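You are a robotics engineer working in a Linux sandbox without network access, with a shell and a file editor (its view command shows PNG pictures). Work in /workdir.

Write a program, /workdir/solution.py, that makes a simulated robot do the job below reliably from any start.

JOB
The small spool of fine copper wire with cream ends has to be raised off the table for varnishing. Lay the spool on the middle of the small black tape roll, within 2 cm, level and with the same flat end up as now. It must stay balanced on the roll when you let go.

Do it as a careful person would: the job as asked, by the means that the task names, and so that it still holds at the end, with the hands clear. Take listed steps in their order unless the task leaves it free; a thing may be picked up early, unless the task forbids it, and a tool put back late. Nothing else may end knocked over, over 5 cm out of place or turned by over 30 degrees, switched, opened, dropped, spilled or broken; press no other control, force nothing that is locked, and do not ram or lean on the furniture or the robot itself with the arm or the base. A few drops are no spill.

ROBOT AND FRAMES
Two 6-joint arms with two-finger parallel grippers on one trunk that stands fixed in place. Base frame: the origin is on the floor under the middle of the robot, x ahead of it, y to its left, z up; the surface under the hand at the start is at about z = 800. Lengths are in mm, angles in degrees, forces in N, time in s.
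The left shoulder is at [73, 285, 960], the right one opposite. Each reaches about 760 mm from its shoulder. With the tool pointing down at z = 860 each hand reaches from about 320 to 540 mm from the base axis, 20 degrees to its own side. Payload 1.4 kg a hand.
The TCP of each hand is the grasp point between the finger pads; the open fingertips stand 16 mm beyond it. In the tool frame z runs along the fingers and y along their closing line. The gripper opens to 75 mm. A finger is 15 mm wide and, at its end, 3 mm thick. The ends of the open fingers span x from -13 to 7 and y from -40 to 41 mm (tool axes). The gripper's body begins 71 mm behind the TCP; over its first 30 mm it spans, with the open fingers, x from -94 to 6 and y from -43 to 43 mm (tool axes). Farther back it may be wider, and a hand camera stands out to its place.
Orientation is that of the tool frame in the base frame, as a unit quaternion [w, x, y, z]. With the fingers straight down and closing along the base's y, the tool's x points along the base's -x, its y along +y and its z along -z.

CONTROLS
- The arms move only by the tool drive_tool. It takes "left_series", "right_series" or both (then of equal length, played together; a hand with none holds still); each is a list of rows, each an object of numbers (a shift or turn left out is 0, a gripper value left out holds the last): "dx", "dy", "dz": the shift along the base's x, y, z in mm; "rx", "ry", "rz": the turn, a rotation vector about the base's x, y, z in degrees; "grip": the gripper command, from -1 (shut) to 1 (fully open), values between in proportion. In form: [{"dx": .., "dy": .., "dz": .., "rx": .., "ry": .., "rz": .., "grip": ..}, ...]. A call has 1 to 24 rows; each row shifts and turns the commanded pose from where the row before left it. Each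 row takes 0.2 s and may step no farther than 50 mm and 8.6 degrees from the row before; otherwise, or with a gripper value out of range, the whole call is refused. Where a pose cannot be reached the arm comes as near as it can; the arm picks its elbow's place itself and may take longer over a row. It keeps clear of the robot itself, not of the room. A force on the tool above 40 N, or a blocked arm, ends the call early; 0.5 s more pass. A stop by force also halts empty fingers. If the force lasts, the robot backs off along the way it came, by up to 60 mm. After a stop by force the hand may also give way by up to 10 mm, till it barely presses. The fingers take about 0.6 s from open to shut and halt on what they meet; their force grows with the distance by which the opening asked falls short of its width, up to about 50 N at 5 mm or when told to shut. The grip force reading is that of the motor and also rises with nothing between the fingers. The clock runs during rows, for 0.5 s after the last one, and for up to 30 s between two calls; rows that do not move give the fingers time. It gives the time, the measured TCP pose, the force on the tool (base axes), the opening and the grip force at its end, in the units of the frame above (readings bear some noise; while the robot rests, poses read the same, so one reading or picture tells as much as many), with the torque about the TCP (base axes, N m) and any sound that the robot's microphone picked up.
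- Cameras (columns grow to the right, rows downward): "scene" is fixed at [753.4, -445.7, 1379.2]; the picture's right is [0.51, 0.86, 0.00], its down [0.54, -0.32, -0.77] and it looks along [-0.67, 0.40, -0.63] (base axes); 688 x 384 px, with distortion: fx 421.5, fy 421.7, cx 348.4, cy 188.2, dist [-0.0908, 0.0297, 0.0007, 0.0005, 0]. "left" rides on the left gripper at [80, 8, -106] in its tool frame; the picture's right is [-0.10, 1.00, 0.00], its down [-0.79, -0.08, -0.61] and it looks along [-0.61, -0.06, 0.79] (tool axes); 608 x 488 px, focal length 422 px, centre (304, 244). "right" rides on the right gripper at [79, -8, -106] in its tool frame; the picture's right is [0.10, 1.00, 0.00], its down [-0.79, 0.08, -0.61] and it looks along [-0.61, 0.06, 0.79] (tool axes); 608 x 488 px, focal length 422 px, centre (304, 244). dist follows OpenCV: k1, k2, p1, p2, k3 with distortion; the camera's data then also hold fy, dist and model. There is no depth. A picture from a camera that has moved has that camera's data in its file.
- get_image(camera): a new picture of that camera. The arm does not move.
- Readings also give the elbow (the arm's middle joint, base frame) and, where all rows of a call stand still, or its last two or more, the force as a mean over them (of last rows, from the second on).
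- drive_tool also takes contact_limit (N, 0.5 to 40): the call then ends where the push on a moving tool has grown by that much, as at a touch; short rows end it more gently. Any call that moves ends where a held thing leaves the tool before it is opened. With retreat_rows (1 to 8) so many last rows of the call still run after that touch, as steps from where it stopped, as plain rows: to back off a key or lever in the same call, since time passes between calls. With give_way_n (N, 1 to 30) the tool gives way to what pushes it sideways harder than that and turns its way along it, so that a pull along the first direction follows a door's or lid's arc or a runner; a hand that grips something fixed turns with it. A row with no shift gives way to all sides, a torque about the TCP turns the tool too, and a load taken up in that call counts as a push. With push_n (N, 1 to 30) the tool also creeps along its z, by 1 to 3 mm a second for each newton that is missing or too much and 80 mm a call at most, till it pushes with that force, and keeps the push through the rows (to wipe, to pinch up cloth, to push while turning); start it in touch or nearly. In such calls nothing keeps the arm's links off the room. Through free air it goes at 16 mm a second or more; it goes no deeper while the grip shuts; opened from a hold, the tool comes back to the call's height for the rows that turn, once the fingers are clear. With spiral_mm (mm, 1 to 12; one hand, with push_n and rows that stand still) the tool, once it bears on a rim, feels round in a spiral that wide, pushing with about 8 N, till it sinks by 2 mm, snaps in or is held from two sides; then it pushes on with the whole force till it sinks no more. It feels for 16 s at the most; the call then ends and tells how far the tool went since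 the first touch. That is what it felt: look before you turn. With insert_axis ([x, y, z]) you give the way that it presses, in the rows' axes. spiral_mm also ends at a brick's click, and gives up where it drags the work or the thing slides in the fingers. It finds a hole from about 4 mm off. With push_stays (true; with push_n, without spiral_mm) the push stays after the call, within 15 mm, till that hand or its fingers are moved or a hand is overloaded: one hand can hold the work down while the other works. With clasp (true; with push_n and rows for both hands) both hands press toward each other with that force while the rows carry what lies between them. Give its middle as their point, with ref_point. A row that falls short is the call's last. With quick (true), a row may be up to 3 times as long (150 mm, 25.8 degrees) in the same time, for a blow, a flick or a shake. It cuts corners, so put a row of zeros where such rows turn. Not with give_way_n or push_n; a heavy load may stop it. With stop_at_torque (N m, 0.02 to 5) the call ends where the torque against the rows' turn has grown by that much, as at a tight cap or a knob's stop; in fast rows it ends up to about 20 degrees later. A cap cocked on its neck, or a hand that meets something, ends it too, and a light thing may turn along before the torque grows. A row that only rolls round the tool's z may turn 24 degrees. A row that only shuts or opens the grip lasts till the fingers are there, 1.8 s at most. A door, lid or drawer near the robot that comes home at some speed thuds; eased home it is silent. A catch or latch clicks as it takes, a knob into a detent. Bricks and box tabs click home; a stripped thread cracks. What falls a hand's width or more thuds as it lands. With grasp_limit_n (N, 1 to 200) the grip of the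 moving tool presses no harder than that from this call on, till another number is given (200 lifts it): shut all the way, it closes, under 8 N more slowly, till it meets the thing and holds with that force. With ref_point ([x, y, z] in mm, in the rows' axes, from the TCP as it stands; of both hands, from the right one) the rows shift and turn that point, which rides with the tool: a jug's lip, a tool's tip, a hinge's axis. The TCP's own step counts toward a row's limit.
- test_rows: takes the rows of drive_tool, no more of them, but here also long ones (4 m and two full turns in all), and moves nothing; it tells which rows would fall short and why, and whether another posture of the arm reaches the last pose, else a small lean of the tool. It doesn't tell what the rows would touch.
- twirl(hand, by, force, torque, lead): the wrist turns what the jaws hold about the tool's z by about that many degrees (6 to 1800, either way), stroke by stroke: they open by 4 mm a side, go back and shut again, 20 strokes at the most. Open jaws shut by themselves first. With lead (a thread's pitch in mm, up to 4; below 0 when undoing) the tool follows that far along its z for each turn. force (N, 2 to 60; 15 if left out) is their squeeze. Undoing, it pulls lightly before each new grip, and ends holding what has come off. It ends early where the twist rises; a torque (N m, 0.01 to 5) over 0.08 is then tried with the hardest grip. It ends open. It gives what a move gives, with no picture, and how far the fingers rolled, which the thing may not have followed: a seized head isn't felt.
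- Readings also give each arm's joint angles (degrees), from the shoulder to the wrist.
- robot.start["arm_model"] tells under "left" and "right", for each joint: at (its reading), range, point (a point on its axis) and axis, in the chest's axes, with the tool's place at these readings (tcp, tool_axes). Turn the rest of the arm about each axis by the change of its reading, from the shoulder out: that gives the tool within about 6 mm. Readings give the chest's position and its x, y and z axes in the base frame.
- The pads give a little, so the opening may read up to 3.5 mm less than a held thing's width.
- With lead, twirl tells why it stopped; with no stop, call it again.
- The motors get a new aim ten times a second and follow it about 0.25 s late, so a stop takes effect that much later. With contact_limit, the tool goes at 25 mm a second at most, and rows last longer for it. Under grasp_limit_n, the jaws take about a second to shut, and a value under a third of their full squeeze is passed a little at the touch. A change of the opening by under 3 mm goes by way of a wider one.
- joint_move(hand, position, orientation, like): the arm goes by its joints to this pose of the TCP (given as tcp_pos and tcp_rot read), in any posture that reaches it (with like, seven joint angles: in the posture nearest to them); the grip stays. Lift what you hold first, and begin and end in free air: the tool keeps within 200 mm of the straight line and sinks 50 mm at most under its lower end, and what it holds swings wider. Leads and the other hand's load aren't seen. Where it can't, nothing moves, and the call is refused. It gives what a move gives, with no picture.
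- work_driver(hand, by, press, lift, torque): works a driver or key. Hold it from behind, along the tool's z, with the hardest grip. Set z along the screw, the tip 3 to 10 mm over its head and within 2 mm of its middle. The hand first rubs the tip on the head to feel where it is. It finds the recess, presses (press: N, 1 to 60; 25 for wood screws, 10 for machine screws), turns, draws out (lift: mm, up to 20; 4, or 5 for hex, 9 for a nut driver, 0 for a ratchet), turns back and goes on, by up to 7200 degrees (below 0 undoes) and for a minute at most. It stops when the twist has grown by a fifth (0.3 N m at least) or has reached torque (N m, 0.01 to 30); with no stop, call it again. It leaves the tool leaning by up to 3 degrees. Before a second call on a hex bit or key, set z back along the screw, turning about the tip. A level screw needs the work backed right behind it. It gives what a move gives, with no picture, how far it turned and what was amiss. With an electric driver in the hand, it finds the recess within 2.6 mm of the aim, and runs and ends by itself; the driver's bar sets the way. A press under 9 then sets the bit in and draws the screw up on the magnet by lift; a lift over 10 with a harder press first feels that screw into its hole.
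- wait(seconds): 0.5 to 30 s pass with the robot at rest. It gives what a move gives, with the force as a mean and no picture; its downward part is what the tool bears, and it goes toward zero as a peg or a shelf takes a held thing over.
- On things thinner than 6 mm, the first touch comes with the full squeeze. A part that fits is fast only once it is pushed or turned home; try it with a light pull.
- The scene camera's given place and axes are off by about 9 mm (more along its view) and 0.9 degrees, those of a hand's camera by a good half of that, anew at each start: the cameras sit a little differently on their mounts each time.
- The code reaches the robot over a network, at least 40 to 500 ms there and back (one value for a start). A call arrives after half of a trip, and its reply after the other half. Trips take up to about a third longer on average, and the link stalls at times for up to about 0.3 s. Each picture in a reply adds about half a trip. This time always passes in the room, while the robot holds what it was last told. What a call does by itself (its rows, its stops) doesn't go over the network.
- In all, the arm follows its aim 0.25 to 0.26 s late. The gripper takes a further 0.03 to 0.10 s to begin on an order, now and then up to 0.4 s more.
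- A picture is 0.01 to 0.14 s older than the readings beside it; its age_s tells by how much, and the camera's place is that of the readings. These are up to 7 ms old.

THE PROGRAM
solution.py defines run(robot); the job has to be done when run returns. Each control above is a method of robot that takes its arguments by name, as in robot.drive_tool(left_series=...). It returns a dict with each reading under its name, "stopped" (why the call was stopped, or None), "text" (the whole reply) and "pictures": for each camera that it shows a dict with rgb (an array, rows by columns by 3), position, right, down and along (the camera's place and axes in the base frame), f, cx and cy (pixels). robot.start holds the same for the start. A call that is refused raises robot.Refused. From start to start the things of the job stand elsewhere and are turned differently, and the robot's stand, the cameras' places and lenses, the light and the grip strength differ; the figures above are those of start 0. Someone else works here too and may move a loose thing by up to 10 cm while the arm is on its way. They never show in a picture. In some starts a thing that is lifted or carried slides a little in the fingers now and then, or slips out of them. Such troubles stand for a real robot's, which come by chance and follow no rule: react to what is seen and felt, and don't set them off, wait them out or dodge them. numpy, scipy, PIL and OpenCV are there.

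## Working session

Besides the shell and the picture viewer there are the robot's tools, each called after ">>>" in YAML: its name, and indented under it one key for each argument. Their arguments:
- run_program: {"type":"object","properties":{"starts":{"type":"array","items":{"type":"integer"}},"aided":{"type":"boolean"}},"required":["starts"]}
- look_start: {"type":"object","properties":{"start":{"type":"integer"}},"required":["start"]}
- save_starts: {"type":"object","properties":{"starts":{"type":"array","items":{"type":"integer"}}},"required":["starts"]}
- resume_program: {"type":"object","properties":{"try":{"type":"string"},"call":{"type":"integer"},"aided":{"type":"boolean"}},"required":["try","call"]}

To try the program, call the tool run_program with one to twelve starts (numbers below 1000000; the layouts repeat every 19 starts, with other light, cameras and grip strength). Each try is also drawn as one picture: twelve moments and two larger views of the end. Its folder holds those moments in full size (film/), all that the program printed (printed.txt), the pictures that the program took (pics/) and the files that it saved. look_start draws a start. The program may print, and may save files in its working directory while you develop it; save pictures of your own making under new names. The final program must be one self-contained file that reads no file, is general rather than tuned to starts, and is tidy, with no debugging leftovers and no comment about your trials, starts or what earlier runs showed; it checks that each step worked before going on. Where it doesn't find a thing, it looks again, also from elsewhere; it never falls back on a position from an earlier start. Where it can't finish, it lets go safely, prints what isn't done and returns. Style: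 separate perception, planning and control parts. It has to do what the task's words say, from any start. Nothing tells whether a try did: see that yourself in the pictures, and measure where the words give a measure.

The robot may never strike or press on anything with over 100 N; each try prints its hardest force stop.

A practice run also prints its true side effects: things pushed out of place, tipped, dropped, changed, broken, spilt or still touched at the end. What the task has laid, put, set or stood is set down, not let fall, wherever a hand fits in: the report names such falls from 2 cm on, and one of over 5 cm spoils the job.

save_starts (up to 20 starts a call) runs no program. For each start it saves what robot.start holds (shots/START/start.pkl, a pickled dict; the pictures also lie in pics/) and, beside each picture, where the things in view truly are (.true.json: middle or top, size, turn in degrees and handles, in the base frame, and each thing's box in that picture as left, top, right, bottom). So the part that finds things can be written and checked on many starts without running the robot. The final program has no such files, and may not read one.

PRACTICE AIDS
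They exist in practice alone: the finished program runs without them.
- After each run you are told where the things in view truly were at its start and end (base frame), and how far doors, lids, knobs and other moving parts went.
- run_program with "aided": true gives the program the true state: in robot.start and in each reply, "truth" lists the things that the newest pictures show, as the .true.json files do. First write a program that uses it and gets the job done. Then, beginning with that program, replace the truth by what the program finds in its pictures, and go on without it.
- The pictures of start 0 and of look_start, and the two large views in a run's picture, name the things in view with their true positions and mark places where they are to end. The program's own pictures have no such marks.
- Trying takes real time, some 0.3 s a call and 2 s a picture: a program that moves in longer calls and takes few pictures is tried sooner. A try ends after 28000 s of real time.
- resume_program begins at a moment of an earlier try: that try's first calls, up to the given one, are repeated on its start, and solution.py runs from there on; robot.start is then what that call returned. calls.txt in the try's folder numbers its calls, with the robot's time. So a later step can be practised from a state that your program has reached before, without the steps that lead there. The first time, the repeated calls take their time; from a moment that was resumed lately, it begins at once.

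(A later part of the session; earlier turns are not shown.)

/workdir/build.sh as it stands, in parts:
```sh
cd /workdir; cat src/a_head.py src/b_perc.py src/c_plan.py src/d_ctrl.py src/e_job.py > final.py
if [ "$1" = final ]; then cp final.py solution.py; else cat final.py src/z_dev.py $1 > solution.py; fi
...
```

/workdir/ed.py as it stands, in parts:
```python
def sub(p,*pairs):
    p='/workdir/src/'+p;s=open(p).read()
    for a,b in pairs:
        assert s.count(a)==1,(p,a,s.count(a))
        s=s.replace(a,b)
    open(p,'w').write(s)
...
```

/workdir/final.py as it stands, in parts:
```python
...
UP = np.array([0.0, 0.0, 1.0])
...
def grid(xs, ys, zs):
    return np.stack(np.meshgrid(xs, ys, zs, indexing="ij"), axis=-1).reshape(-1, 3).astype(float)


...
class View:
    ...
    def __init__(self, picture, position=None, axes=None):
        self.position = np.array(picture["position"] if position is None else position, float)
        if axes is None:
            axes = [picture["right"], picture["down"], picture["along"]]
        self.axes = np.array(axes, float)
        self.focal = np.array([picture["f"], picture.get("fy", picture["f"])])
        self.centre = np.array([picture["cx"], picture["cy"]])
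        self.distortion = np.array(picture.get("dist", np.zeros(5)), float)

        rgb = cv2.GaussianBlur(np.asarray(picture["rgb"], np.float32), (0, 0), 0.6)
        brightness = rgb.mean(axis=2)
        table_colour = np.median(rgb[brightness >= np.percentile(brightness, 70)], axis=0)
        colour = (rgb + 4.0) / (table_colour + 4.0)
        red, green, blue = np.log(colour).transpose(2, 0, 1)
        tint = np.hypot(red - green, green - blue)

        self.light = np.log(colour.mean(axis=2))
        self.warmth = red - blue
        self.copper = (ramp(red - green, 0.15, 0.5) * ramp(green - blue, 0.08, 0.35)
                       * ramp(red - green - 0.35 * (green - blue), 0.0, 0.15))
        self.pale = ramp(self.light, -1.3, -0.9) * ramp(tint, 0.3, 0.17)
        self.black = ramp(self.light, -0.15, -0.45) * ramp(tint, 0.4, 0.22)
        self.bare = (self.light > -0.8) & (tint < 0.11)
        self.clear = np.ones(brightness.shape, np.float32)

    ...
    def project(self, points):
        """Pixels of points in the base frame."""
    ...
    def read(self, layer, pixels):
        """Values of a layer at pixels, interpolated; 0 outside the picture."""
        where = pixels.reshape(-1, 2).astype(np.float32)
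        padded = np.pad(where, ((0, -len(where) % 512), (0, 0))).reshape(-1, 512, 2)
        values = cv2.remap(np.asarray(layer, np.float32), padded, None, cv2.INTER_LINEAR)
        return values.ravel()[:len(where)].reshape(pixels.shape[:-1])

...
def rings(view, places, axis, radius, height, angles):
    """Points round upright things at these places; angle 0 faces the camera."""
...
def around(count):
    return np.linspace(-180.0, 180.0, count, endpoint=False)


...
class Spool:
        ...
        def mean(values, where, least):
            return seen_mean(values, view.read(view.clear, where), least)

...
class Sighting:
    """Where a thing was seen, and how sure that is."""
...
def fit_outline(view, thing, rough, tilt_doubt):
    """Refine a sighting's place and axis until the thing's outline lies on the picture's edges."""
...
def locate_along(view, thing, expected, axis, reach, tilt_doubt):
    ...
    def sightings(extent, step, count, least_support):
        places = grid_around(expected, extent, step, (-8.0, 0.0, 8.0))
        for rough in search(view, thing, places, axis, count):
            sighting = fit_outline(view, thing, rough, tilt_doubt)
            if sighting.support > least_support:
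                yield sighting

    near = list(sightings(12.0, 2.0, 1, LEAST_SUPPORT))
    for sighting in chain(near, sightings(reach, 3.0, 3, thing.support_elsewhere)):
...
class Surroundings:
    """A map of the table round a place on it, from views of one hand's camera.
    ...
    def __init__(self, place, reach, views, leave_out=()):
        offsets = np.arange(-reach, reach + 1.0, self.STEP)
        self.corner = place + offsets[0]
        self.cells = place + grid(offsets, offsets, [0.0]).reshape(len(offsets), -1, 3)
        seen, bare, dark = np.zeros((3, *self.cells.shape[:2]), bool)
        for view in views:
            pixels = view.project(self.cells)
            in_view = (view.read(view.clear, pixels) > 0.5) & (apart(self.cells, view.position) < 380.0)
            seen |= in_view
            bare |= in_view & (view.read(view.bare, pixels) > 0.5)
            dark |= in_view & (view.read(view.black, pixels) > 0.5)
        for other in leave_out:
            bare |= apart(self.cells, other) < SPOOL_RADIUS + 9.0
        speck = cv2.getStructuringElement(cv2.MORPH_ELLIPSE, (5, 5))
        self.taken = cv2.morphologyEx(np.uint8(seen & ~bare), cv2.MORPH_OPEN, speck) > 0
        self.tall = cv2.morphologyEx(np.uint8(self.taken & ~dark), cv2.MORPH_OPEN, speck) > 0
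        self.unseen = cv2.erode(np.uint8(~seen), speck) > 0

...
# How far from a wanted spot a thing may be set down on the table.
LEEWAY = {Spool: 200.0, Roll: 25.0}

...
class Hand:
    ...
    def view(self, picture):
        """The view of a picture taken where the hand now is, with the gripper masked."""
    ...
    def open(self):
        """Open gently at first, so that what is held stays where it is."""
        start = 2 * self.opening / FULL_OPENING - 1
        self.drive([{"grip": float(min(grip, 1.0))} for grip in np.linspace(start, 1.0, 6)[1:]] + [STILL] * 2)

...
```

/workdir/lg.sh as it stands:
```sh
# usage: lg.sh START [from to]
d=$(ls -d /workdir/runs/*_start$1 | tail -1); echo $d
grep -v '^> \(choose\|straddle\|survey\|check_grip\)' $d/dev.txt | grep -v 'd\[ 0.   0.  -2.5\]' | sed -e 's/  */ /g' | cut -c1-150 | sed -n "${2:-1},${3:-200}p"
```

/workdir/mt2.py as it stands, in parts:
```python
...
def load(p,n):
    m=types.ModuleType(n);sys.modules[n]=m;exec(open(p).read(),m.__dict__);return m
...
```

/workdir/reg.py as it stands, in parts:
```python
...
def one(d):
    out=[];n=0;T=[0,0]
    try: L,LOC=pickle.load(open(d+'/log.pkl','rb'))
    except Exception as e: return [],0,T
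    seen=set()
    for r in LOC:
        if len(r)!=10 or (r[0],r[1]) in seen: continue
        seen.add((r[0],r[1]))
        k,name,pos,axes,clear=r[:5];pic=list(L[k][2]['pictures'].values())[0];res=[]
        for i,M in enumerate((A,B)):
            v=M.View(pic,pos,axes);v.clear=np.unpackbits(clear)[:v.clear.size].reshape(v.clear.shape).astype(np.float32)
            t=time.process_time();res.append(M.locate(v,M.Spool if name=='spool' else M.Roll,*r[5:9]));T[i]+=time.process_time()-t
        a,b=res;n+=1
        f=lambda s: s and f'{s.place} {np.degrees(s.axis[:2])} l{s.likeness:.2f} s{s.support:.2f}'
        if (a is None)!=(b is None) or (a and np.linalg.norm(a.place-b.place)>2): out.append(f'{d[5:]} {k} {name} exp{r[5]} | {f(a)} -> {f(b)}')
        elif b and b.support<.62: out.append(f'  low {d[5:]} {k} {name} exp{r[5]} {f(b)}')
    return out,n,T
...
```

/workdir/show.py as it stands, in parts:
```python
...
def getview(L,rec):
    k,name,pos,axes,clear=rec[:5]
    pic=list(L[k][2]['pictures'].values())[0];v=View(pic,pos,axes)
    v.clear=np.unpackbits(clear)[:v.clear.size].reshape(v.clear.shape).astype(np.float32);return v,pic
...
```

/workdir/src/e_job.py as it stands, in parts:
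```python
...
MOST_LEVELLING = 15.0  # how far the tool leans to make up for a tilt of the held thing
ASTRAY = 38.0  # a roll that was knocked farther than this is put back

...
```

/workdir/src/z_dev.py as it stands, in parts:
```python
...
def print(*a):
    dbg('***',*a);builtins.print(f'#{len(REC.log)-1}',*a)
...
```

>>> run_program:
  starts: [65,84,22,30,31,33,34,35,36,37]
  aided: true

```text
start 65: the program ran to its end; ended at 61 s after 41 calls; force stops 0; side effects: none; picture: runs/016_start65/film.png
truly, at the start (base frame, mm): copper crossover coil middle [443.0, 58.0, 813.0], turned -88.0 degrees; small black tape roll middle [315.0, 76.0, 807.0], turned 83.0 degrees; blue tape roll middle [382.0, -150.0, 818.0], turned -90.0 degrees; maple glue block middle [620.0, 50.0, 816.0], turned 0.0 degrees; sanding block middle [645.0, -150.0, 815.0], turned -114.0 degrees; bamboo glue block middle [660.0, -25.0, 816.0], turned -62.0 degrees; sponge middle [625.0, 478.0, 816.0]; green trigger clamp middle [685.0, 290.0, 817.0], turned -90.0 degrees; green trigger clamp jaw middle [732.0, 243.0, 814.0], slid to 120.0 (shut 0.0, open 150.0)
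truly, at the end (base frame, mm): copper crossover coil middle [320.0, 73.0, 828.0], turned -96.0 degrees; small black tape roll middle [315.0, 76.0, 807.0], turned 83.0 degrees; blue tape roll middle [382.0, -150.0, 818.0], turned -90.0 degrees; maple glue block middle [620.0, 50.0, 816.0], turned 0.0 degrees; bamboo glue block middle [660.0, -25.0, 816.0], turned -62.0 degrees; sanding block middle [645.0, -150.0, 815.0], turned -114.0 degrees
truly, parts that move: green trigger clamp jaw slides from 0 (shut) to 150 (open) mm: 120 at the start, 120 to 120 on the way, 120 at the end; green trigger clamp release button slides from 0 (shut) to 5 (open) mm: -0 at the start, -0 to -0 on the way, -0 at the end
#41 Done: the spool lies on the tape roll, 4.8 mm off the roll's middle and tilted by 0.2 degrees.

start 84: the program ran to its end; ended at 67 s after 47 calls; force stops 0; side effects: none; picture: runs/016_start84/film.png
truly, at the start (base frame, mm): copper crossover coil middle [443.0, 58.0, 813.0], turned -88.0 degrees; small black tape roll middle [315.0, 76.0, 807.0], turned 83.0 degrees; blue tape roll middle [382.0, -150.0, 818.0], turned -90.0 degrees; maple glue block middle [620.0, 50.0, 816.0], turned 0.0 degrees; sanding block middle [645.0, -150.0, 815.0], turned -114.0 degrees; bamboo glue block middle [660.0, -25.0, 816.0], turned -62.0 degrees
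truly, at the end (base frame, mm): copper crossover coil middle [319.0, 71.0, 828.0], turned -103.0 degrees; small black tape roll middle [316.0, 75.0, 807.0], turned 83.0 degrees; blue tape roll middle [382.0, -150.0, 818.0], turned -90.0 degrees; bamboo glue block middle [660.0, -25.0, 816.0], turned -62.0 degrees; sanding block middle [645.0, -150.0, 815.0], turned -114.0 degrees
#47 Done: the spool lies on the tape roll, 4.7 mm off the roll's middle and tilted by 0.4 degrees.

start 22: the program ran to its end; ended at 55 s after 41 calls; force stops 0; side effects: none; picture: runs/016_start22/film.png
truly, at the start (base frame, mm): copper crossover coil middle [420.0, -6.0, 813.0], turned 148.0 degrees; small black tape roll middle [418.0, -118.0, 807.0], turned 132.0 degrees; blue tape roll middle [450.0, -359.0, 818.0], turned -90.0 degrees; maple glue block middle [620.0, 0.0, 816.0], turned 0.0 degrees; sanding block middle [645.0, -200.0, 815.0], turned -114.0 degrees; short walnut brace middle [650.0, -320.0, 815.0], turned -74.0 degrees; bamboo glue block middle [660.0, -75.0, 816.0], turned -62.0 degrees
truly, at the end (base frame, mm): copper crossover coil middle [422.0, -117.0, 828.0], turned 135.0 degrees; small black tape roll middle [418.0, -118.0, 807.0], turned 132.0 degrees; blue tape roll middle [450.0, -359.0, 818.0], turned -90.0 degrees; maple glue block middle [620.0, 0.0, 816.0], turned 0.0 degrees; sanding block middle [645.0, -200.0, 815.0], turned -114.0 degrees; bamboo glue block middle [660.0, -75.0, 816.0], turned -62.0 degrees; short walnut brace middle [650.0, -320.0, 815.0], turned -74.0 degrees; bamboo panel middle [795.0, -185.0, 809.0], turned -90.0 degrees; glue dish middle [780.0, 0.0, 817.0], turned -90.0 degrees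; front parallel clamp handle middle [313.0, 627.0, 844.0], turned to 0.0 degrees (shut -2880.0, open 2880.0); green trigger clamp release button middle [737.0, 131.0, 814.0], slid to -0.0 (shut 0.0, open 5.0)
truly, parts that move: front parallel clamp handle turns from -2880 (shut) to 2880 (open) degrees: 0 at the start, 0 to 0 on the way, 0 at the end; green trigger clamp release button slides from 0 (shut) to 5 (open) mm: -0 at the start, -0 to -0 on the way, -0 at the end; green trigger clamp jaw slides from 0 (shut) to 150 (open) mm: 120 at the start, 120 to 120 on the way, 120 at the end; green trigger clamp trigger turns from 0 (shut) to 22 (open) degrees: -0 at the start, -0 to -0 on the way, -0 at the end
#41 Done: the spool lies on the tape roll, 4.1 mm off the roll's middle and tilted by 0.1 degrees.

start 30: the program ran to its end; ended at 122 s after 85 calls; force stops 0; side effects: none; picture: runs/016_start30/film.png
truly, at the start (base frame, mm): copper crossover coil middle [501.0, 182.0, 813.0], turned -73.0 degrees; small black tape roll middle [622.0, -114.0, 807.0], turned -168.0 degrees; side parallel clamp release button middle [268.0, 565.0, 886.0], slid to -0.0 (shut 0.0, open 5.0); side parallel clamp handle middle [222.0, 618.0, 887.0], turned to -0.0 degrees (shut -2880.0, open 2880.0); side parallel clamp jaw middle [320.0, 574.0, 886.0], slid to 626.3 (shut 0.0, open 660.0); short trigger clamp middle [334.0, 666.0, 843.0], turned -54.0 degrees; long trigger clamp release button middle [363.0, 517.0, 1081.0], slid to -0.0 (shut 0.0, open 5.0); long trigger clamp jaw middle [363.0, 579.0, 1078.0], slid to 444.8 (shut 0.0, open 610.0); front parallel clamp release button middle [360.0, 524.0, 844.0], slid to -0.0 (shut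 0.0, open 5.0); long trigger clamp trigger middle [363.0, 536.0, 1128.0], turned to -0.0 degrees (shut 0.0, open 22.0); front parallel clamp jaw middle [370.0, 576.0, 844.0], slid to 444.9 (shut 0.0, open 600.0); front parallel clamp handle middle [413.0, 477.0, 844.0], turned to 0.0 degrees (shut -2880.0, open 2880.0); short trigger clamp jaw middle [290.0, 665.0, 774.0], slid to 217.8 (shut 0.0, open 300.0); short trigger clamp trigger middle [236.0, 664.0, 731.0], turned to -0.0 degrees (shut 0.0, open 22.0); short trigger clamp release button middle [284.0, 664.0, 712.0], slid to -0.0 (shut 0.0, open 5.0); blue tape roll middle [550.0, -227.0, 818.0], turned -90.0 degrees
truly, at the end (base frame, mm): copper crossover coil middle [625.0, -114.0, 828.0], turned -111.0 degrees; small black tape roll middle [624.0, -114.0, 807.0], turned -167.0 degrees; blue tape roll middle [550.0, -227.0, 818.0], turned -90.0 degrees; maple glue block middle [720.0, -150.0, 816.0], turned 0.0 degrees; bamboo glue block middle [760.0, -225.0, 816.0], turned -62.0 degrees; green trigger clamp release button middle [837.0, -19.0, 814.0], slid to -0.0 (shut 0.0, open 5.0); sanding block middle [745.0, -350.0, 815.0], turned -114.0 degrees; glue dish middle [880.0, -150.0, 817.0], turned -90.0 degrees; green trigger clamp jaw middle [832.0, 43.0, 814.0], slid to 120.0 (shut 0.0, open 150.0); long trigger clamp release button middle [363.0, 517.0, 1081.0], slid to -0.0 (shut 0.0, open 5.0); green trigger clamp trigger middle [884.0, 1.0, 813.0], turned to -0.0 degrees (shut 0.0, open 22.0); front parallel clamp handle middle [413.0, 477.0, 844.0], turned to 0.0 degrees (shut -2880.0, open 2880.0); side parallel clamp release button middle [268.0, 565.0, 886.0], slid to -0.0 (shut 0.0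, open 5.0); front parallel clamp release button middle [360.0, 524.0, 844.0], slid to -0.0 (shut 0.0, open 5.0); long trigger clamp trigger middle [363.0, 536.0, 1128.0], turned to -0.0 degrees (shut 0.0, open 22.0); side parallel clamp jaw middle [320.0, 574.0, 886.0], slid to 626.3 (shut 0.0, open 660.0)
truly, parts that move: side parallel clamp release button slides from 0 (shut) to 5 (open) mm: -0 at the start, -0 to -0 on the way, -0 at the end; side parallel clamp handle turns from -2880 (shut) to 2880 (open) degrees: -0 at the start, -0 to -0 on the way, -0 at the end; side parallel clamp jaw slides from 0 (shut) to 660 (open) mm: 626.3 at the start, 626.3 to 626.3 on the way, 626.3 at the end; long trigger clamp release button slides from 0 (shut) to 5 (open) mm: -0 at the start, -0 to -0 on the way, -0 at the end; long trigger clamp jaw slides from 0 (shut) to 610 (open) mm: 444.8 at the start, 444.8 to 444.8 on the way, 444.8 at the end; front parallel clamp release button slides from 0 (shut) to 5 (open) mm: -0 at the start, -0 to -0 on the way, -0 at the end; long trigger clamp trigger turns from 0 (shut) to 22 (open) degrees: -0 at the start, -0 to -0 on the way, -0 at the end; front parallel clamp jaw slides from 0 (shut) to 600 (open) mm: 444.9 at the start, 444.9 to 444.9 on the way, 444.9 at the end
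#85 Done: the spool lies on the tape roll, 2.8 mm off the roll's middle and tilted by 0.4 degrees.

start 31: the program ran to its end; ended at 130 s after 96 calls; force stops 0; side effects: none; picture: runs/016_start31/film.png
truly, at the start (base frame, mm): copper crossover coil middle [398.0, 258.0, 813.0], turned 55.0 degrees; small black tape roll middle [531.0, -79.0, 807.0], turned -105.0 degrees; blue tape roll middle [450.0, -102.0, 818.0], turned -90.0 degrees; maple glue block middle [620.0, 50.0, 816.0], turned 0.0 degrees; sanding block middle [645.0, -150.0, 815.0], turned -114.0 degrees; bamboo glue block middle [660.0, -25.0, 816.0], turned -62.0 degrees; green trigger clamp middle [685.0, 290.0, 817.0], turned -90.0 degrees
truly, at the end (base frame, mm): copper crossover coil middle [534.0, -79.0, 828.0], turned -2.0 degrees; small black tape roll middle [531.0, -79.0, 807.0], turned -105.0 degrees; blue tape roll middle [450.0, -102.0, 818.0], turned -90.0 degrees; sanding block middle [645.0, -150.0, 815.0], turned -114.0 degrees; bamboo glue block middle [660.0, -25.0, 816.0], turned -62.0 degrees; maple glue block middle [620.0, 50.0, 816.0], turned 0.0 degrees; short walnut brace middle [650.0, -270.0, 815.0], turned -74.0 degrees; bamboo panel middle [795.0, -135.0, 809.0], turned -90.0 degrees; glue dish middle [780.0, 50.0, 817.0], turned -90.0 degrees; green trigger clamp trigger middle [784.0, 201.0, 813.0], turned to -0.0 degrees (shut 0.0, open 22.0); green trigger clamp jaw middle [732.0, 243.0, 814.0], slid to 120.0 (shut 0.0, open 150.0); paint brush middle [885.0, 80.0, 806.0], turned -85.0 degrees; blue shop rag middle [701.0, -443.0, 801.0]
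truly, parts that move: green trigger clamp release button slides from 0 (shut) to 5 (open) mm: -0 at the start, -0 to -0 on the way, -0 at the end; green trigger clamp jaw slides from 0 (shut) to 150 (open) mm: 120 at the start, 120 to 120 on the way, 120 at the end; front parallel clamp handle turns from -2880 (shut) to 2880 (open) degrees: 0 at the start, 0 to 0 on the way, 0 at the end; green trigger clamp trigger turns from 0 (shut) to 22 (open) degrees: -0 at the start, -0 to -0 on the way, -0 at the end
#50 Trouble: the spool has been moved.
#96 Done: the spool lies on the tape roll, 2.1 mm off the roll's middle and tilted by 0.3 degrees.

start 33: the program ran to its end; ended at 71 s after 44 calls; force stops 0; side effects: none; picture: runs/016_start33/film.png
truly, at the start (base frame, mm): copper crossover coil middle [396.0, 153.0, 813.0], turned -80.0 degrees; small black tape roll middle [375.0, 15.0, 807.0], turned -40.0 degrees; blue tape roll middle [391.0, -200.0, 818.0], turned -90.0 degrees; maple glue block middle [620.0, 0.0, 816.0], turned 0.0 degrees; front parallel clamp handle middle [313.0, 627.0, 844.0], turned to 0.0 degrees (shut -2880.0, open 2880.0); bamboo glue block middle [660.0, -75.0, 816.0], turned -62.0 degrees; long trigger clamp release button middle [263.0, 667.0, 1081.0], slid to -0.0 (shut 0.0, open 5.0); green trigger clamp middle [685.0, 240.0, 817.0], turned -90.0 degrees; sanding block middle [645.0, -200.0, 815.0], turned -114.0 degrees; front parallel clamp release button middle [260.0, 674.0, 844.0], slid to -0.0 (shut 0.0, open 5.0)
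truly, at the end (base frame, mm): copper crossover coil middle [378.0, 12.0, 828.0], turned -101.0 degrees; small black tape roll middle [375.0, 15.0, 807.0], turned -40.0 degrees; blue tape roll middle [391.0, -200.0, 818.0], turned -90.0 degrees; maple glue block middle [620.0, 0.0, 816.0], turned 0.0 degrees; bamboo glue block middle [660.0, -75.0, 816.0], turned -62.0 degrees; sanding block middle [645.0, -200.0, 815.0], turned -114.0 degrees; green trigger clamp jaw middle [732.0, 193.0, 814.0], slid to 120.0 (shut 0.0, open 150.0); glue dish middle [780.0, 0.0, 817.0], turned -90.0 degrees
truly, parts that move: front parallel clamp handle turns from -2880 (shut) to 2880 (open) degrees: 0 at the start, 0 to 0 on the way, 0 at the end; long trigger clamp release button slides from 0 (shut) to 5 (open) mm: -0 at the start, -0 to -0 on the way, -0 at the end; front parallel clamp release button slides from 0 (shut) to 5 (open) mm: -0 at the start, -0 to -0 on the way, -0 at the end; green trigger clamp release button slides from 0 (shut) to 5 (open) mm: -0 at the start, -0 to -0 on the way, -0 at the end; green trigger clamp jaw slides from 0 (shut) to 150 (open) mm: 120 at the start, 120 to 120 on the way, 120 at the end; green trigger clamp trigger turns from 0 (shut) to 22 (open) degrees: -0 at the start, -0 to -0 on the way, -0 at the end
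#44 Done: the spool lies on the tape roll, 4.3 mm off the roll's middle and tilted by 0.6 degrees.

start 34: the program ran to its end; ended at 55 s after 39 calls; force stops 0; side effects: none; picture: runs/016_start34/film.png
truly, at the start (base frame, mm): copper crossover coil middle [429.0, 97.0, 813.0], turned 89.0 degrees; small black tape roll middle [498.0, 139.0, 807.0], turned -161.0 degrees; blue tape roll middle [450.0, -66.0, 818.0], turned -90.0 degrees; maple glue block middle [620.0, 50.0, 816.0], turned 0.0 degrees; bamboo glue block middle [660.0, -25.0, 816.0], turned -62.0 degrees; sanding block middle [645.0, -150.0, 815.0], turned -114.0 degrees; sponge middle [625.0, 478.0, 816.0]; green trigger clamp middle [685.0, 290.0, 817.0], turned -90.0 degrees
truly, at the end (base frame, mm): copper crossover coil middle [502.0, 139.0, 828.0], turned 98.0 degrees; small black tape roll middle [498.0, 139.0, 807.0], turned -161.0 degrees; maple glue block middle [620.0, 50.0, 816.0], turned 0.0 degrees; blue tape roll middle [450.0, -66.0, 818.0], turned -90.0 degrees; bamboo glue block middle [660.0, -25.0, 816.0], turned -62.0 degrees; green trigger clamp jaw middle [732.0, 243.0, 814.0], slid to 120.0 (shut 0.0, open 150.0); glue dish middle [780.0, 50.0, 817.0], turned -90.0 degrees; green trigger clamp middle [685.0, 290.0, 817.0], turned -90.0 degrees; sanding block middle [645.0, -150.0, 815.0], turned -114.0 degrees; pencil middle [850.0, 250.0, 804.0], turned -87.0 degrees; paint brush middle [885.0, 80.0, 806.0], turned -85.0 degrees; bamboo panel middle [795.0, -135.0, 809.0], turned -90.0 degrees
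truly, parts that move: green trigger clamp release button slides from 0 (shut) to 5 (open) mm: -0 at the start, -0 to -0 on the way, -0 at the end; green trigger clamp jaw slides from 0 (shut) to 150 (open) mm: 120 at the start, 120 to 120 on the way, 120 at the end; green trigger clamp trigger turns from 0 (shut) to 22 (open) degrees: -0 at the start, -0 to -0 on the way, -0 at the end
#39 Done: the spool lies on the tape roll, 4.0 mm off the roll's middle and tilted by 0.0 degrees.

start 35: the program ran to its end; ended at 93 s after 55 calls; force stops 0; side effects: none; picture: runs/016_start35/film.png
truly, at the start (base frame, mm): copper crossover coil middle [415.0, 145.0, 813.0], turned 160.0 degrees; small black tape roll middle [483.0, -12.0, 807.0], turned 160.0 degrees; front parallel clamp handle middle [263.0, 627.0, 844.0], turned to 0.0 degrees (shut -2880.0, open 2880.0); front parallel clamp release button middle [210.0, 674.0, 844.0], slid to -0.0 (shut 0.0, open 5.0); long trigger clamp trigger middle [213.0, 687.0, 1128.0], turned to -0.0 degrees (shut 0.0, open 22.0); long trigger clamp jaw middle [213.0, 729.0, 1078.0], slid to 444.8 (shut 0.0, open 610.0); side parallel clamp jaw middle [170.0, 724.0, 886.0], slid to 626.3 (shut 0.0, open 660.0); front parallel clamp jaw middle [220.0, 726.0, 844.0], slid to 444.9 (shut 0.0, open 600.0); blue tape roll middle [470.0, -200.0, 818.0], turned -90.0 degrees; short trigger clamp middle [184.0, 816.0, 843.0], turned -54.0 degrees; side parallel clamp handle middle [72.0, 768.0, 887.0], turned to -0.0 degrees (shut -2880.0, open 2880.0); maple glue block middle [570.0, 0.0, 816.0], turned 0.0 degrees; sponge middle [575.0, 428.0, 816.0]; bamboo glue block middle [610.0, -75.0, 816.0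], turned -62.0 degrees; grey water bowl middle [590.0, 548.0, 830.0], turned -90.0 degrees; sanding block middle [595.0, -200.0, 815.0], turned -114.0 degrees
truly, at the end (base frame, mm): copper crossover coil middle [484.0, -15.0, 828.0], turned 150.0 degrees; small black tape roll middle [483.0, -12.0, 807.0], turned 160.0 degrees; maple glue block middle [573.0, 1.0, 816.0], turned -2.0 degrees; bamboo glue block middle [610.0, -75.0, 816.0], turned -62.0 degrees; blue tape roll middle [470.0, -200.0, 818.0], turned -90.0 degrees; sanding block middle [595.0, -200.0, 815.0], turned -114.0 degrees; glue dish middle [730.0, 0.0, 817.0], turned -90.0 degrees; green trigger clamp jaw middle [682.0, 193.0, 814.0], slid to 120.0 (shut 0.0, open 150.0); bamboo panel middle [745.0, -185.0, 809.0], turned -90.0 degrees; short walnut brace middle [600.0, -320.0, 815.0], turned -74.0 degrees; green trigger clamp middle [635.0, 240.0, 817.0], turned -90.0 degrees; pencil middle [800.0, 200.0, 804.0], turned -87.0 degrees
truly, parts that move: front parallel clamp handle turns from -2880 (shut) to 2880 (open) degrees: 0 at the start, 0 to 0 on the way, 0 at the end; front parallel clamp release button slides from 0 (shut) to 5 (open) mm: -0 at the start, -0 to -0 on the way, -0 at the end; long trigger clamp trigger turns from 0 (shut) to 22 (open) degrees: -0 at the start, -0 to -0 on the way, -0 at the end; long trigger clamp jaw slides from 0 (shut) to 610 (open) mm: 444.8 at the start, 444.8 to 444.8 on the way, 444.8 at the end; side parallel clamp jaw slides from 0 (shut) to 660 (open) mm: 626.3 at the start, 626.3 to 626.3 on the way, 626.3 at the end; front parallel clamp jaw slides from 0 (shut) to 600 (open) mm: 444.9 at the start, 444.9 to 444.9 on the way, 444.9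 at the end; side parallel clamp handle turns from -2880 (shut) to 2880 (open) degrees: -0 at the start, -0 to -0 on the way, -0 at the end; short trigger clamp jaw slides from 0 (shut) to 300 (open) mm: 217.8 at the start, 217.8 to 217.8 on the way, 217.8 at the end
#10 Trouble: the spool has been moved.
#55 Done: the spool lies on the tape roll, 1.7 mm off the roll's middle and tilted by 0.5 degrees.

start 36: the program ran to its end; ended at 140 s after 84 calls; force stops 0; side effects: none; picture: runs/016_start36/film.png
truly, at the start (base frame, mm): copper crossover coil middle [439.0, 187.0, 813.0], turned -45.0 degrees; small black tape roll middle [548.0, -160.0, 807.0], turned -115.0 degrees; long trigger clamp release button middle [263.0, 617.0, 1081.0], slid to -0.0 (shut 0.0, open 5.0); front parallel clamp handle middle [313.0, 577.0, 844.0], turned to 0.0 degrees (shut -2880.0, open 2880.0); front parallel clamp release button middle [260.0, 624.0, 844.0], slid to -0.0 (shut 0.0, open 5.0); long trigger clamp trigger middle [263.0, 636.0, 1128.0], turned to -0.0 degrees (shut 0.0, open 22.0); side parallel clamp jaw middle [220.0, 674.0, 886.0], slid to 626.3 (shut 0.0, open 660.0); front parallel clamp jaw middle [270.0, 676.0, 844.0], slid to 444.9 (shut 0.0, open 600.0); short trigger clamp middle [234.0, 766.0, 843.0], turned -54.0 degrees; side parallel clamp handle middle [122.0, 718.0, 887.0], turned to -0.0 degrees (shut -2880.0, open 2880.0); blue tape roll middle [450.0, -220.0, 818.0], turned -90.0 degrees; short trigger clamp jaw middle [190.0, 765.0, 774.0], slid to 217.8 (shut 0.0, open 300.0); grey water bowl middle [640.0, 498.0, 830.0], turned -90.0 degrees; sponge middle [625.0, 378.0, 816.0]; side parallel clamp middle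 [505.0, 670.0, 886.0], turned 179.0 degrees; short trigger clamp trigger middle [136.0, 764.0, 731.0], turned to -0.0 degrees (shut 0.0, open 22.0)
truly, at the end (base frame, mm): copper crossover coil middle [552.0, -161.0, 828.0], turned -91.0 degrees; small black tape roll middle [548.0, -160.0, 807.0], turned -115.0 degrees; blue tape roll middle [450.0, -220.0, 818.0], turned -90.0 degrees; bamboo glue block middle [660.0, -125.0, 816.0], turned -62.0 degrees; sanding block middle [645.0, -250.0, 815.0], turned -114.0 degrees; maple glue block middle [620.0, -50.0, 816.0], turned 0.0 degrees; short walnut brace middle [650.0, -370.0, 815.0], turned -74.0 degrees; bamboo panel middle [795.0, -235.0, 809.0], turned -90.0 degrees; glue dish middle [780.0, -50.0, 817.0], turned -90.0 degrees; green trigger clamp release button middle [737.0, 81.0, 814.0], slid to -0.0 (shut 0.0, open 5.0); green trigger clamp trigger middle [784.0, 101.0, 813.0], turned to -0.0 degrees (shut 0.0, open 22.0); green trigger clamp jaw middle [732.0, 143.0, 814.0], slid to 120.0 (shut 0.0, open 150.0); front parallel clamp handle middle [313.0, 577.0, 844.0], turned to 0.0 degrees (shut -2880.0, open 2880.0); paint brush middle [885.0, -20.0, 806.0], turned -85.0 degrees; long trigger clamp release button middle [263.0, 617.0, 1081.0], slid to -0.0 (shut 0.0, open 5.0); front parallel clamp release button middle [260.0, 624.0, 844.0], slid to -0.0 (shut 0.0, open 5.0)
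truly, parts that move: long trigger clamp release button slides from 0 (shut) to 5 (open) mm: -0 at the start, -0 to -0 on the way, -0 at the end; front parallel clamp handle turns from -2880 (shut) to 2880 (open) degrees: 0 at the start, 0 to 0 on the way, 0 at the end; front parallel clamp release button slides from 0 (shut) to 5 (open) mm: -0 at the start, -0 to -0 on the way, -0 at the end; long trigger clamp trigger turns from 0 (shut) to 22 (open) degrees: -0 at the start, -0 to -0 on the way, -0 at the end; side parallel clamp jaw slides from 0 (shut) to 660 (open) mm: 626.3 at the start, 626.3 to 626.3 on the way, 626.3 at the end; front parallel clamp jaw slides from 0 (shut) to 600 (open) mm: 444.9 at the start, 444.9 to 444.9 on the way, 444.9 at the end; side parallel clamp handle turns from -2880 (shut) to 2880 (open) degrees: -0 at the start, -0 to -0 on the way, -0 at the end; short trigger clamp jaw slides from 0 (shut) to 300 (open) mm: 217.8 at the start, 217.8 to 217.8 on the way, 217.8 at the end
#84 Done: the spool lies on the tape roll, 5.6 mm off the roll's middle and tilted by 0.5 degrees.

start 37: the program ran to its end; ended at 78 s after 69 calls; force stops 0; side effects: none; picture: runs/016_start37/film.png
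truly, at the start (base frame, mm): copper crossover coil middle [442.0, 155.0, 813.0], turned -138.0 degrees; small black tape roll middle [410.0, 15.0, 807.0], turned 73.0 degrees; blue tape roll middle [432.0, -200.0, 818.0], turned -90.0 degrees; maple glue block middle [570.0, 0.0, 816.0], turned 0.0 degrees; sponge middle [575.0, 428.0, 816.0]; bamboo glue block middle [610.0, -75.0, 816.0], turned -62.0 degrees; green trigger clamp middle [635.0, 240.0, 817.0], turned -90.0 degrees; sanding block middle [595.0, -200.0, 815.0], turned -114.0 degrees; green trigger clamp jaw middle [682.0, 193.0, 814.0], slid to 120.0 (shut 0.0, open 150.0); green trigger clamp release button middle [687.0, 131.0, 814.0], slid to -0.0 (shut 0.0, open 5.0); front parallel clamp handle middle [263.0, 627.0, 844.0], turned to 0.0 degrees (shut -2880.0, open 2880.0); grey water bowl middle [590.0, 548.0, 830.0], turned -90.0 degrees; green trigger clamp trigger middle [734.0, 151.0, 813.0], turned to -0.0 degrees (shut 0.0, open 22.0)
truly, at the end (base frame, mm): copper crossover coil middle [397.0, -22.0, 828.0], turned -135.0 degrees; small black tape roll middle [397.0, -21.0, 807.0], turned 71.0 degrees; maple glue block middle [570.0, 0.0, 816.0], turned 0.0 degrees; blue tape roll middle [432.0, -200.0, 818.0], turned -90.0 degrees; bamboo glue block middle [610.0, -75.0, 816.0], turned -62.0 degrees; sanding block middle [595.0, -200.0, 815.0], turned -114.0 degrees; glue dish middle [730.0, 0.0, 817.0], turned -90.0 degrees; green trigger clamp jaw middle [682.0, 193.0, 814.0], slid to 120.0 (shut 0.0, open 150.0); short walnut brace middle [600.0, -320.0, 815.0], turned -74.0 degrees; bamboo panel middle [745.0, -185.0, 809.0], turned -90.0 degrees
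truly, parts that move: green trigger clamp jaw slides from 0 (shut) to 150 (open) mm: 120 at the start, 120 to 120 on the way, 120 at the end; green trigger clamp release button slides from 0 (shut) to 5 (open) mm: -0 at the start, -0 to -0 on the way, -0 at the end; front parallel clamp handle turns from -2880 (shut) to 2880 (open) degrees: 0 at the start, 0 to 0 on the way, 0 at the end; green trigger clamp trigger turns from 0 (shut) to 22 (open) degrees: -0 at the start, -0 to -0 on the way, -0 at the end
#23 Trouble: the left arm was stopped: stopped in row 6 (left hand): the held thing left the tool; the commanded pose is now the measured one.
#69 Done: the spool lies on the tape roll, 1.7 mm off the roll's middle and tilted by 0.6 degrees.
```

```bash
cd /workdir && cat > moved.py <<'EOF'
import pickle,sys,glob,numpy as np
for d in sys.argv[1:]:
    log,LOC=pickle.load(open(d+'/log.pkl','rb'));P={}
    for i,(n,k,x) in enumerate(log):
        for t in x.get('truth',[]):
            if 'coil' in t['name'] or 'offcut' in t['name']: continue
            c=np.array(t['centre'])
            if t['name'] in P and np.abs(P[t['name']]-c).max()>(2.5 if 'black' in t['name'] else 1.5): print(d,i,n,t['name'],P[t['name']],c);P[t['name']]=c
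            P.setdefault(t['name'],c)
EOF
python3 moved.py runs/01[456]_*; sh lg.sh 35 | sed -n '/> lay_on_roll/,$p' | head -32;  sh lg.sh 37 | sed -n '/> lay_on_roll/,$p' | head -24
```

```text
runs/016_start35 50 drive_tool maple glue block [570.   0. 816.] [573.   1. 816.]
runs/016_start37 23 drive_tool small black tape roll [410.  15. 807.] [397. -20. 807.]
> lay_on_roll
> carry
 yaw off 0 pitch 21
 way [[342, 109, 29], [412, 41, 29], [482, -26, 29]]
 #34 spool: [341.5 108.5 836.7] axis [ 1.3 -1.2] like 0.80 sup 0.91
 top [-4.1 -0.5 -5.4]
#35 t60.5 l d[ 70.1 -66.5 0. ] -> [412.7, 43.1, 861.7] F[-3.6, 3.1, -2.1] w52.3 S[417, 57, 847] t2 R[483, -12, 807] 
 #36 spool: [414.3 41.9 842.2] axis [-0.9 0.5] like 0.83 sup 0.91
 top [-3.9 -0.1 -5.4]
#37 t64.0 l d[ 67.9 -67.6 -5.4] -> [482, -25.7, 856.8] F[-7.1, 6.4, -2.5] w52.3 S[487, -11, 841] t1 R[483, -12, 807] 
> line_up
 #38 spool: [483.2 -26.8 837.7] axis [-0.1 0. ] like 0.85 sup 0.91
 #38 tape roll: [480. -29.3 807.9] axis [0.3 0.2] like 0.96 sup 0.95
#39 t66.5 l d[-3.2 -2.5 -2.8] -> [480.5, -28.6, 856.8] F[1.9, -0.5, -0.8] w52.3 S[485, -14, 841] t1 R[483, -12, 807] 
 #40 spool: [481.4 -29.7 837.5] axis [-0.1 0.1] like 0.86 sup 0.91
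 #40 tape roll: [480. -29.2 807.9] axis [0.2 0.2] like 0.96 sup 0.93
 #49 spool: [480.8 -30.6 824.2] axis [-0.2 0.2] like 0.87 sup 0.91
> let_go
#50 t84.0 l d[0. 0. 0.] -> [481.2, -30.9, 843.6] F[-2.08, 2.26, 0.97] w75.0 S[484, -15, 828] t0 R[483, -12, 807] 
#51 t86.5 l d[-14.6 11.8 46.3] -> [468, -19.6, 877.5] F[-1.5, 2, -0.3] w75.0 S[484, -15, 828] t0 R[483, -12, 807] 
> check_result
 #53 spool: [481.5 -30. 824.2] axis [0.5 0.2] like 0.87 sup 0.90
> clear_hand
#55 t93.2 l d[ 0. 0. 52.1] -> [467.3, -19.2, 933.2] F[0.4, -0.6, -1.2] w75.0 S[484, -15, 828] t0 R[483, -12, 807] 
*** Done: the spool lies on the tape roll, 1.7 mm off the roll's middle and tilted by 0.5 degrees.
> lay_on_roll
> carry
 yaw off 0 pitch 20
 way [[437, 150, 29], [423, 75, 29], [410, 0, 29]]
 #20 spool: [437.1 149.9 834.1] axis [ 1.9 -0.8] like 0.84 sup 0.91
 top [-2.7 -0.1 -5.8]
#21 t27.9 l d[-14.2 -74.4 -1.7] -> [423.2, 77.4, 859.3] F[-1.5, 1.6, -1.5] w52.6 S[422, 87, 847] t0 R[410, 15, 807] 
 #22 spool: [423.8 77.2 839.7] axis [-0.4 0.3] like 0.79 sup 0.89
 top [-2.6 0.2 -5.9]
#23 t30.5 l d[-13.9 -77.3 -7.3] -> [416.8, -3.4, 860.9] F[-0.9, 0.8, 0.7] w33.2 S[430, 46, 813] t0 R[397, -20, 807] stopped in row 6 (left hand): the 
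*** Trouble: the left arm was stopped: stopped in row 6 (left hand): the held thing left the tool; the commanded pose is now the measured one.
> clear_hand
#25 t34.3 l d[0. 0. 0.] -> [416, -3.5, 860.1] F[-0.12, 0.25, -0.13] w74.9 S[430, 46, 813] t0 R[397, -20, 807] 
#26 t35.9 l d[ 0. 0. 69.9] -> [414.2, -1.5, 920.8] F[0.7, 0.1, -1.9] w74.9 S[430, 46, 813] t0 R[397, -20, 807] 
 {'spool': array([416.9, -4.3, 803.4]), 'tape roll': array([409.8, -0.1, 803.4])}
#27 t37.0 l d[-46.8 39.4 9.2] -> [369.2, 37, 936.6] F[4.3, -3.7, 2.4] w74.9 S[430, 46, 813] t0 R[397, -20, 807] 
 #28 spool: [432.7 31.5 804.7] axis [-0.5 0.7] like 0.90 sup 0.92
#29 t38.8 l d[-8.8 5.2 -6.6] -> [360.9, 42.4, 929.7] F[4.7, -3.9, 1.4] w74.9 S[430, 46, 813] t0 R[397, -20, 807] 
 #30 tape roll: [392.6 -29.8 808.9] axis [ 2. -2.3] like 1.00 sup 0.90
#31 t40.3 l d[17.9 28.6 0.3] -> [376.4, 68.8, 935.5] F[-5.7, 4, -1.6] w74.9 S[430, 46, 813] t0 R[397, -20, 807] 
 #32 spool: [436.5 30.1 806.3] axis [-2.1 2. ] like 0.87 sup 0.91
> pick_up
 yaw off -20 pitch 20
#35 t42.6 l d[ 42.3 -15.3 -61.5] -> [417.4, 55.7, 874.6] F[-5, 2.2, 0.2] w74.9 S[430, 46, 813] t0 R[397, -20, 807] 
```

```bash
cd /workdir && cat > mapv.py <<'EOF'
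import sys
exec(open('/workdir/show.py').read().split("if __name__")[0])
L,LOC=pickle.load(open(f'runs/{sys.argv[1]}/log.pkl','rb'));ks=list(map(int,sys.argv[2].split(',')));c=np.array(list(map(float,sys.argv[3].split(','))))
V=[getview(L,[r for r in LOC if r[0]==k][0]) for k in ks]
S=Surroundings(c,100.,[v for v,_ in V],[c])
def top(v,pic):
    g=c+grid(np.arange(-100,100,.5),np.arange(-100,100,.5),[0]).reshape(400,400,3);p=v.project(g).astype(np.float32)
    im=cv2.remap(pic['rgb'],p,None,cv2.INTER_LINEAR);b=v.read(v.bare,p)>.5
    return im,np.where(b[...,None],im,im//2+np.array([120,0,0],np.uint8))
m=np.zeros((*S.taken.shape,3),np.uint8)+255;m[S.taken]=(0,0,255);m[S.tall]=(255,0,0);m[S.unseen]=128
m=cv2.resize(m,(400,400),interpolation=cv2.INTER_NEAREST)
T=[top(*v) for v in V[:2]]
cv2.imwrite('/tmp/a.png',np.hstack([T[0][0],T[0][1],T[1][1],m])[...,::-1])
EOF
sh lg.sh 35 | grep -n "spool:\|roll:" | head -14; python3 mapv.py 016_start35 $(sh lg.sh 35 | sed -n '/been moved/,/> lay_on_roll/p' | grep -o "#[0-9]* \(spool\|tape roll\):" | grep -o "[0-9]*" | head -n -1 | paste -sd,) 482,-26,808
```

```text
6: #4 tape roll: [488.2 -30.8 811.3] axis [-1.8 2.3] like 1.00 sup 0.99
8: #6 spool: [419.4 138.4 805.1] axis [-0.6 -0. ] like 0.93 sup 0.93
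12: #10 spool: [350. 106. 806.6] axis [-0.4 -0.3] like 0.38 sup 0.86
19: #15 tape roll: [480.5 -26.6 807.6] axis [0.6 0.4] like 1.00 sup 0.99
21: #17 spool: [350.4 109.1 805.5] axis [-0. -0.3] like 0.89 sup 0.93
25: #21 spool: [348.8 107.1 806.5] axis [ 0.4 -0. ] like 0.85 sup 0.90
27: #23 spool: [348.4 106.1 806.6] axis [-0. -0.2] like 0.87 sup 0.87
29: #25 spool: [347.9 104.9 806.3] axis [-0.4 0. ] like 0.75 sup 0.77
31: #27 spool: [347.3 104.2 806.7] axis [-0.1 0. ] like 0.75 sup 0.80
33: #29 spool: [347.2 104.7 807.1] axis [-0.2 -0.1] like 0.81 sup 0.89
41: #34 spool: [341.5 108.5 836.7] axis [ 1.3 -1.2] like 0.80 sup 0.91
44: #36 spool: [414.3 41.9 842.2] axis [-0.9 0.5] like 0.83 sup 0.91
48: #38 spool: [483.2 -26.8 837.7] axis [-0.1 0. ] like 0.85 sup 0.91
49: #38 tape roll: [480. -29.3 807.9] axis [0.3 0.2] like 0.96 sup 0.95
```

View /tmp/a.png

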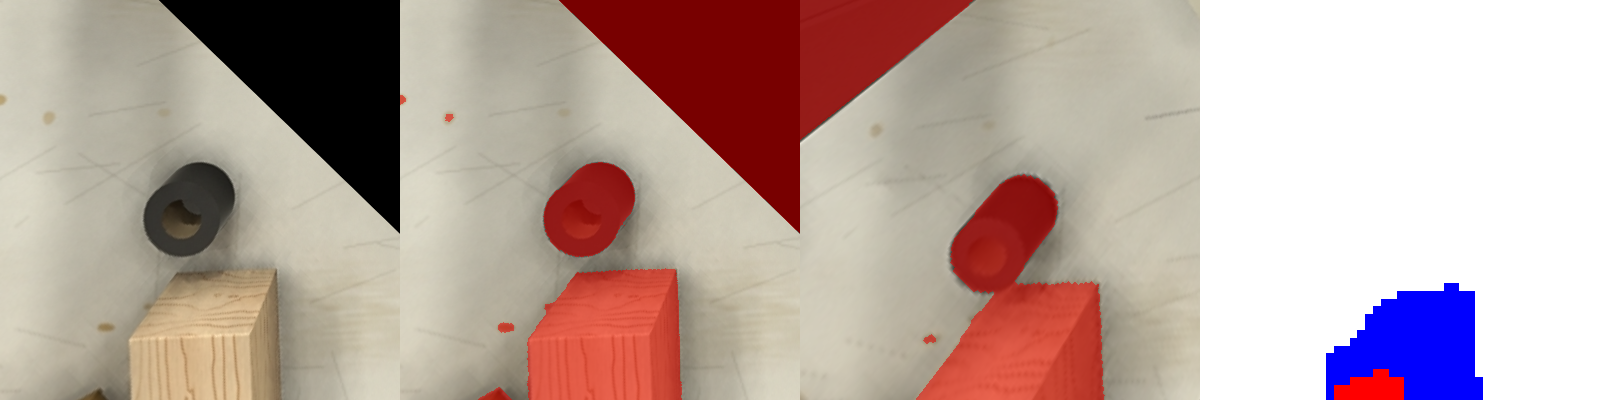

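```bash
cd /workdir && cat > dk.py <<'EOF'
import sys,glob
exec(open('/workdir/show.py').read().split("if __name__")[0])
np.set_printoptions(precision=2,suppress=True)
RR=[];MM=[]
for d in sorted(glob.glob('runs/01[3-6]_*')):
    L,LOC=pickle.load(open(d+'/log.pkl','rb'));T={t['name']:t for l in L[:8][::-1] for t in l[2].get('truth',[])}
    r=[r for r in LOC if r[1]=='tape roll' and r[-1]][0];v,pic=getview(L,r);p=r[-1][0]
    rgb=cv2.GaussianBlur(pic['rgb'].astype(np.float32),(0,0),.6);b=rgb.mean(2);tc=np.median(rgb[b>=np.percentile(b,70)],0);R,G,B=np.log((rgb+4)/(tc+4)).transpose(2,0,1);tint=np.hypot(R-G,G-B)
    px=v.project(rings(v,p,UP,13.,15.,around(24)));a=[np.percentile(v.read(x,px),[10,90]) for x in (v.light,tint)]
    s=f'{d[9:]:8} roll light {a[0]} tint {a[1]}'
    if 'maple glue block' in T:
        off=p+[0,0,7]-np.array(T['small black tape roll']['centre']);m=np.array(T['maple glue block']['centre'])+off
        px=v.project(m+grid([-45,-30,0],[-15,0,15],[-8,0,8]));ok=v.read(v.clear,px)>.9
        if ok.sum()>12: s+=f' maple light {np.percentile(v.read(v.light,px)[ok],[10,90])} tint {np.percentile(v.read(tint,px)[ok],[10,90])}'
    print(s)
EOF
python3 dk.py
```

```text
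start14  roll light [-1.38 -1.33] tint [0.01 0.03]
start15  roll light [-1.3  -1.26] tint [0.01 0.02] maple light [-0.26 -0.07] tint [0.17 0.21]
start16  roll light [-1.37 -1.25] tint [0.01 0.03] maple light [-0.25 -0.06] tint [0.19 0.25]
start18  roll light [-1.35 -1.33] tint [0.01 0.03] maple light [-0.31 -0.09] tint [0.18 0.22]
start19  roll light [-1.29 -1.26] tint [0.01 0.02]
start20  roll light [-1.31 -1.27] tint [0.   0.02] maple light [-0.2  -0.03] tint [0.18 0.24]
start24  roll light [-1.48 -1.38] tint [0.01 0.03]
start25  roll light [-1.41 -1.26] tint [0.01 0.03]
start29  roll light [-1.43 -1.35] tint [0.02 0.04]
start32  roll light [-1.3  -1.29] tint [0.01 0.02]
start21  roll light [-1.58 -1.52] tint [0.01 0.03]
start23  roll light [-1.28 -1.25] tint [0.01 0.03]
start26  roll light [-1.27 -1.22] tint [0.01 0.02] maple light [-0.31 -0.13] tint [0.19 0.23]
start27  roll light [-1.3  -1.24] tint [0.   0.02]
start28  roll light [-1.29 -1.26] tint [0.02 0.03] maple light [-0.61 -0.32] tint [0.21 0.24]
start46  roll light [-1.33 -1.29] tint [0.01 0.04]
start55  roll light [-1.23 -1.2 ] tint [0.01 0.03]
start64  roll light [-1.28 -1.23] tint [0.02 0.04] maple light [-0.38 -0.05] tint [0.18 0.23]
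start65  roll light [-1.34 -1.32] tint [0.01 0.02]
start68  roll light [-1.21 -1.19] tint [0.01 0.03] maple light [-0.22 -0.06] tint [0.18 0.22]
start22  roll light [-1.2  -1.18] tint [0.02 0.02] maple light [-0.39 -0.13] tint [0.14 0.22]
start30  roll light [-1.22 -1.19] tint [0.01 0.02] maple light [-0.22 -0.08] tint [0.18 0.22]
start31  roll light [-1.33 -1.27] tint [0.   0.02] maple light [-0.57 -0.05] tint [0.16 0.27]
start33  roll light [-1.37 -1.32] tint [0.01 0.03]
start34  roll light [-1.33 -1.29] tint [0.01 0.03] maple light [-0.26 -0.05] tint [0.17 0.22]
start35  roll light [-1.37 -1.26] tint [0.01 0.03] maple light [-0.24 -0.07] tint [0.19 0.24]
start36  roll light [-1.23 -1.19] tint [0.01 0.03] maple light [-0.58 -0.29] tint [0.2  0.28]
start37  roll light [-1.4  -1.37] tint [0.01 0.04] maple light [-0.53 -0.18] tint [0.19 0.25]
start65  roll light [-1.34 -1.31] tint [0.01 0.03]
start84  roll light [-1.27 -1.21] tint [0.01 0.02]
```

```bash
cd /workdir && cp final.py /tmp/old_final.py && cat > p10.py <<'EOF'
from ed import *
sub('b_perc.py',
("        self.clear = np.ones","        self.dark = (self.light < -0.8) & (tint < 0.15)\n        self.clear = np.ones"),
("view.read(view.black, pixels) > 0.5","view.read(view.dark, pixels) > 0.5"),
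("""            sighting = fit_outline(view, thing, rough, tilt_doubt)
""","""            sighting = fit_outline(view, thing, rough, tilt_doubt)
            again = fit_outline(view, thing, Sighting(sighting.place, axis), tilt_doubt)
            if again.support > sighting.support + 0.07:
                sighting = again
"""))
sub('c_plan.py',("Roll: 25.0}","Roll: 20.0}"))
sub('e_job.py',("ASTRAY = 38.0","ASTRAY = 35.0"))
EOF
python3 p10.py; sh build.sh; sed -i 's/elif b and b.support<.62/elif b and b.support<.5/' reg.py; OMP_NUM_THREADS=1 OPENBLAS_NUM_THREADS=1 python3 reg.py 10
```

```text
013_start18 54 spool exp[397.6   7.9 814.1] | [394.7   6.4 819. ] [-22.1  -0. ] l1.00 s0.75 -> [397.4   6.2 815.8] [-21.1  -0.1] l0.82 s0.88
015_start46 45 tape roll exp[319.8  76.7 796.5] | None -> [318.   78.3 799.8] [0.2 0.3] l0.49 s0.60
015_start68 60 spool exp[450.3 -11.  817.4] | [451.1 -10.9 817.6] [2.  1.8] l0.79 s0.93 -> [456.5  -7.2 809.9] [7.7 4.6] l0.67 s0.70
016_start37 30 tape roll exp[409.8  -0.1 803.4] | [392.6 -29.8 808.9] [ 2.  -2.3] l1.00 s0.90 -> [394.9 -33.5 805.1] [-0.1 -0.1] l1.00 s1.00
1109 [338.9 574.8]
```

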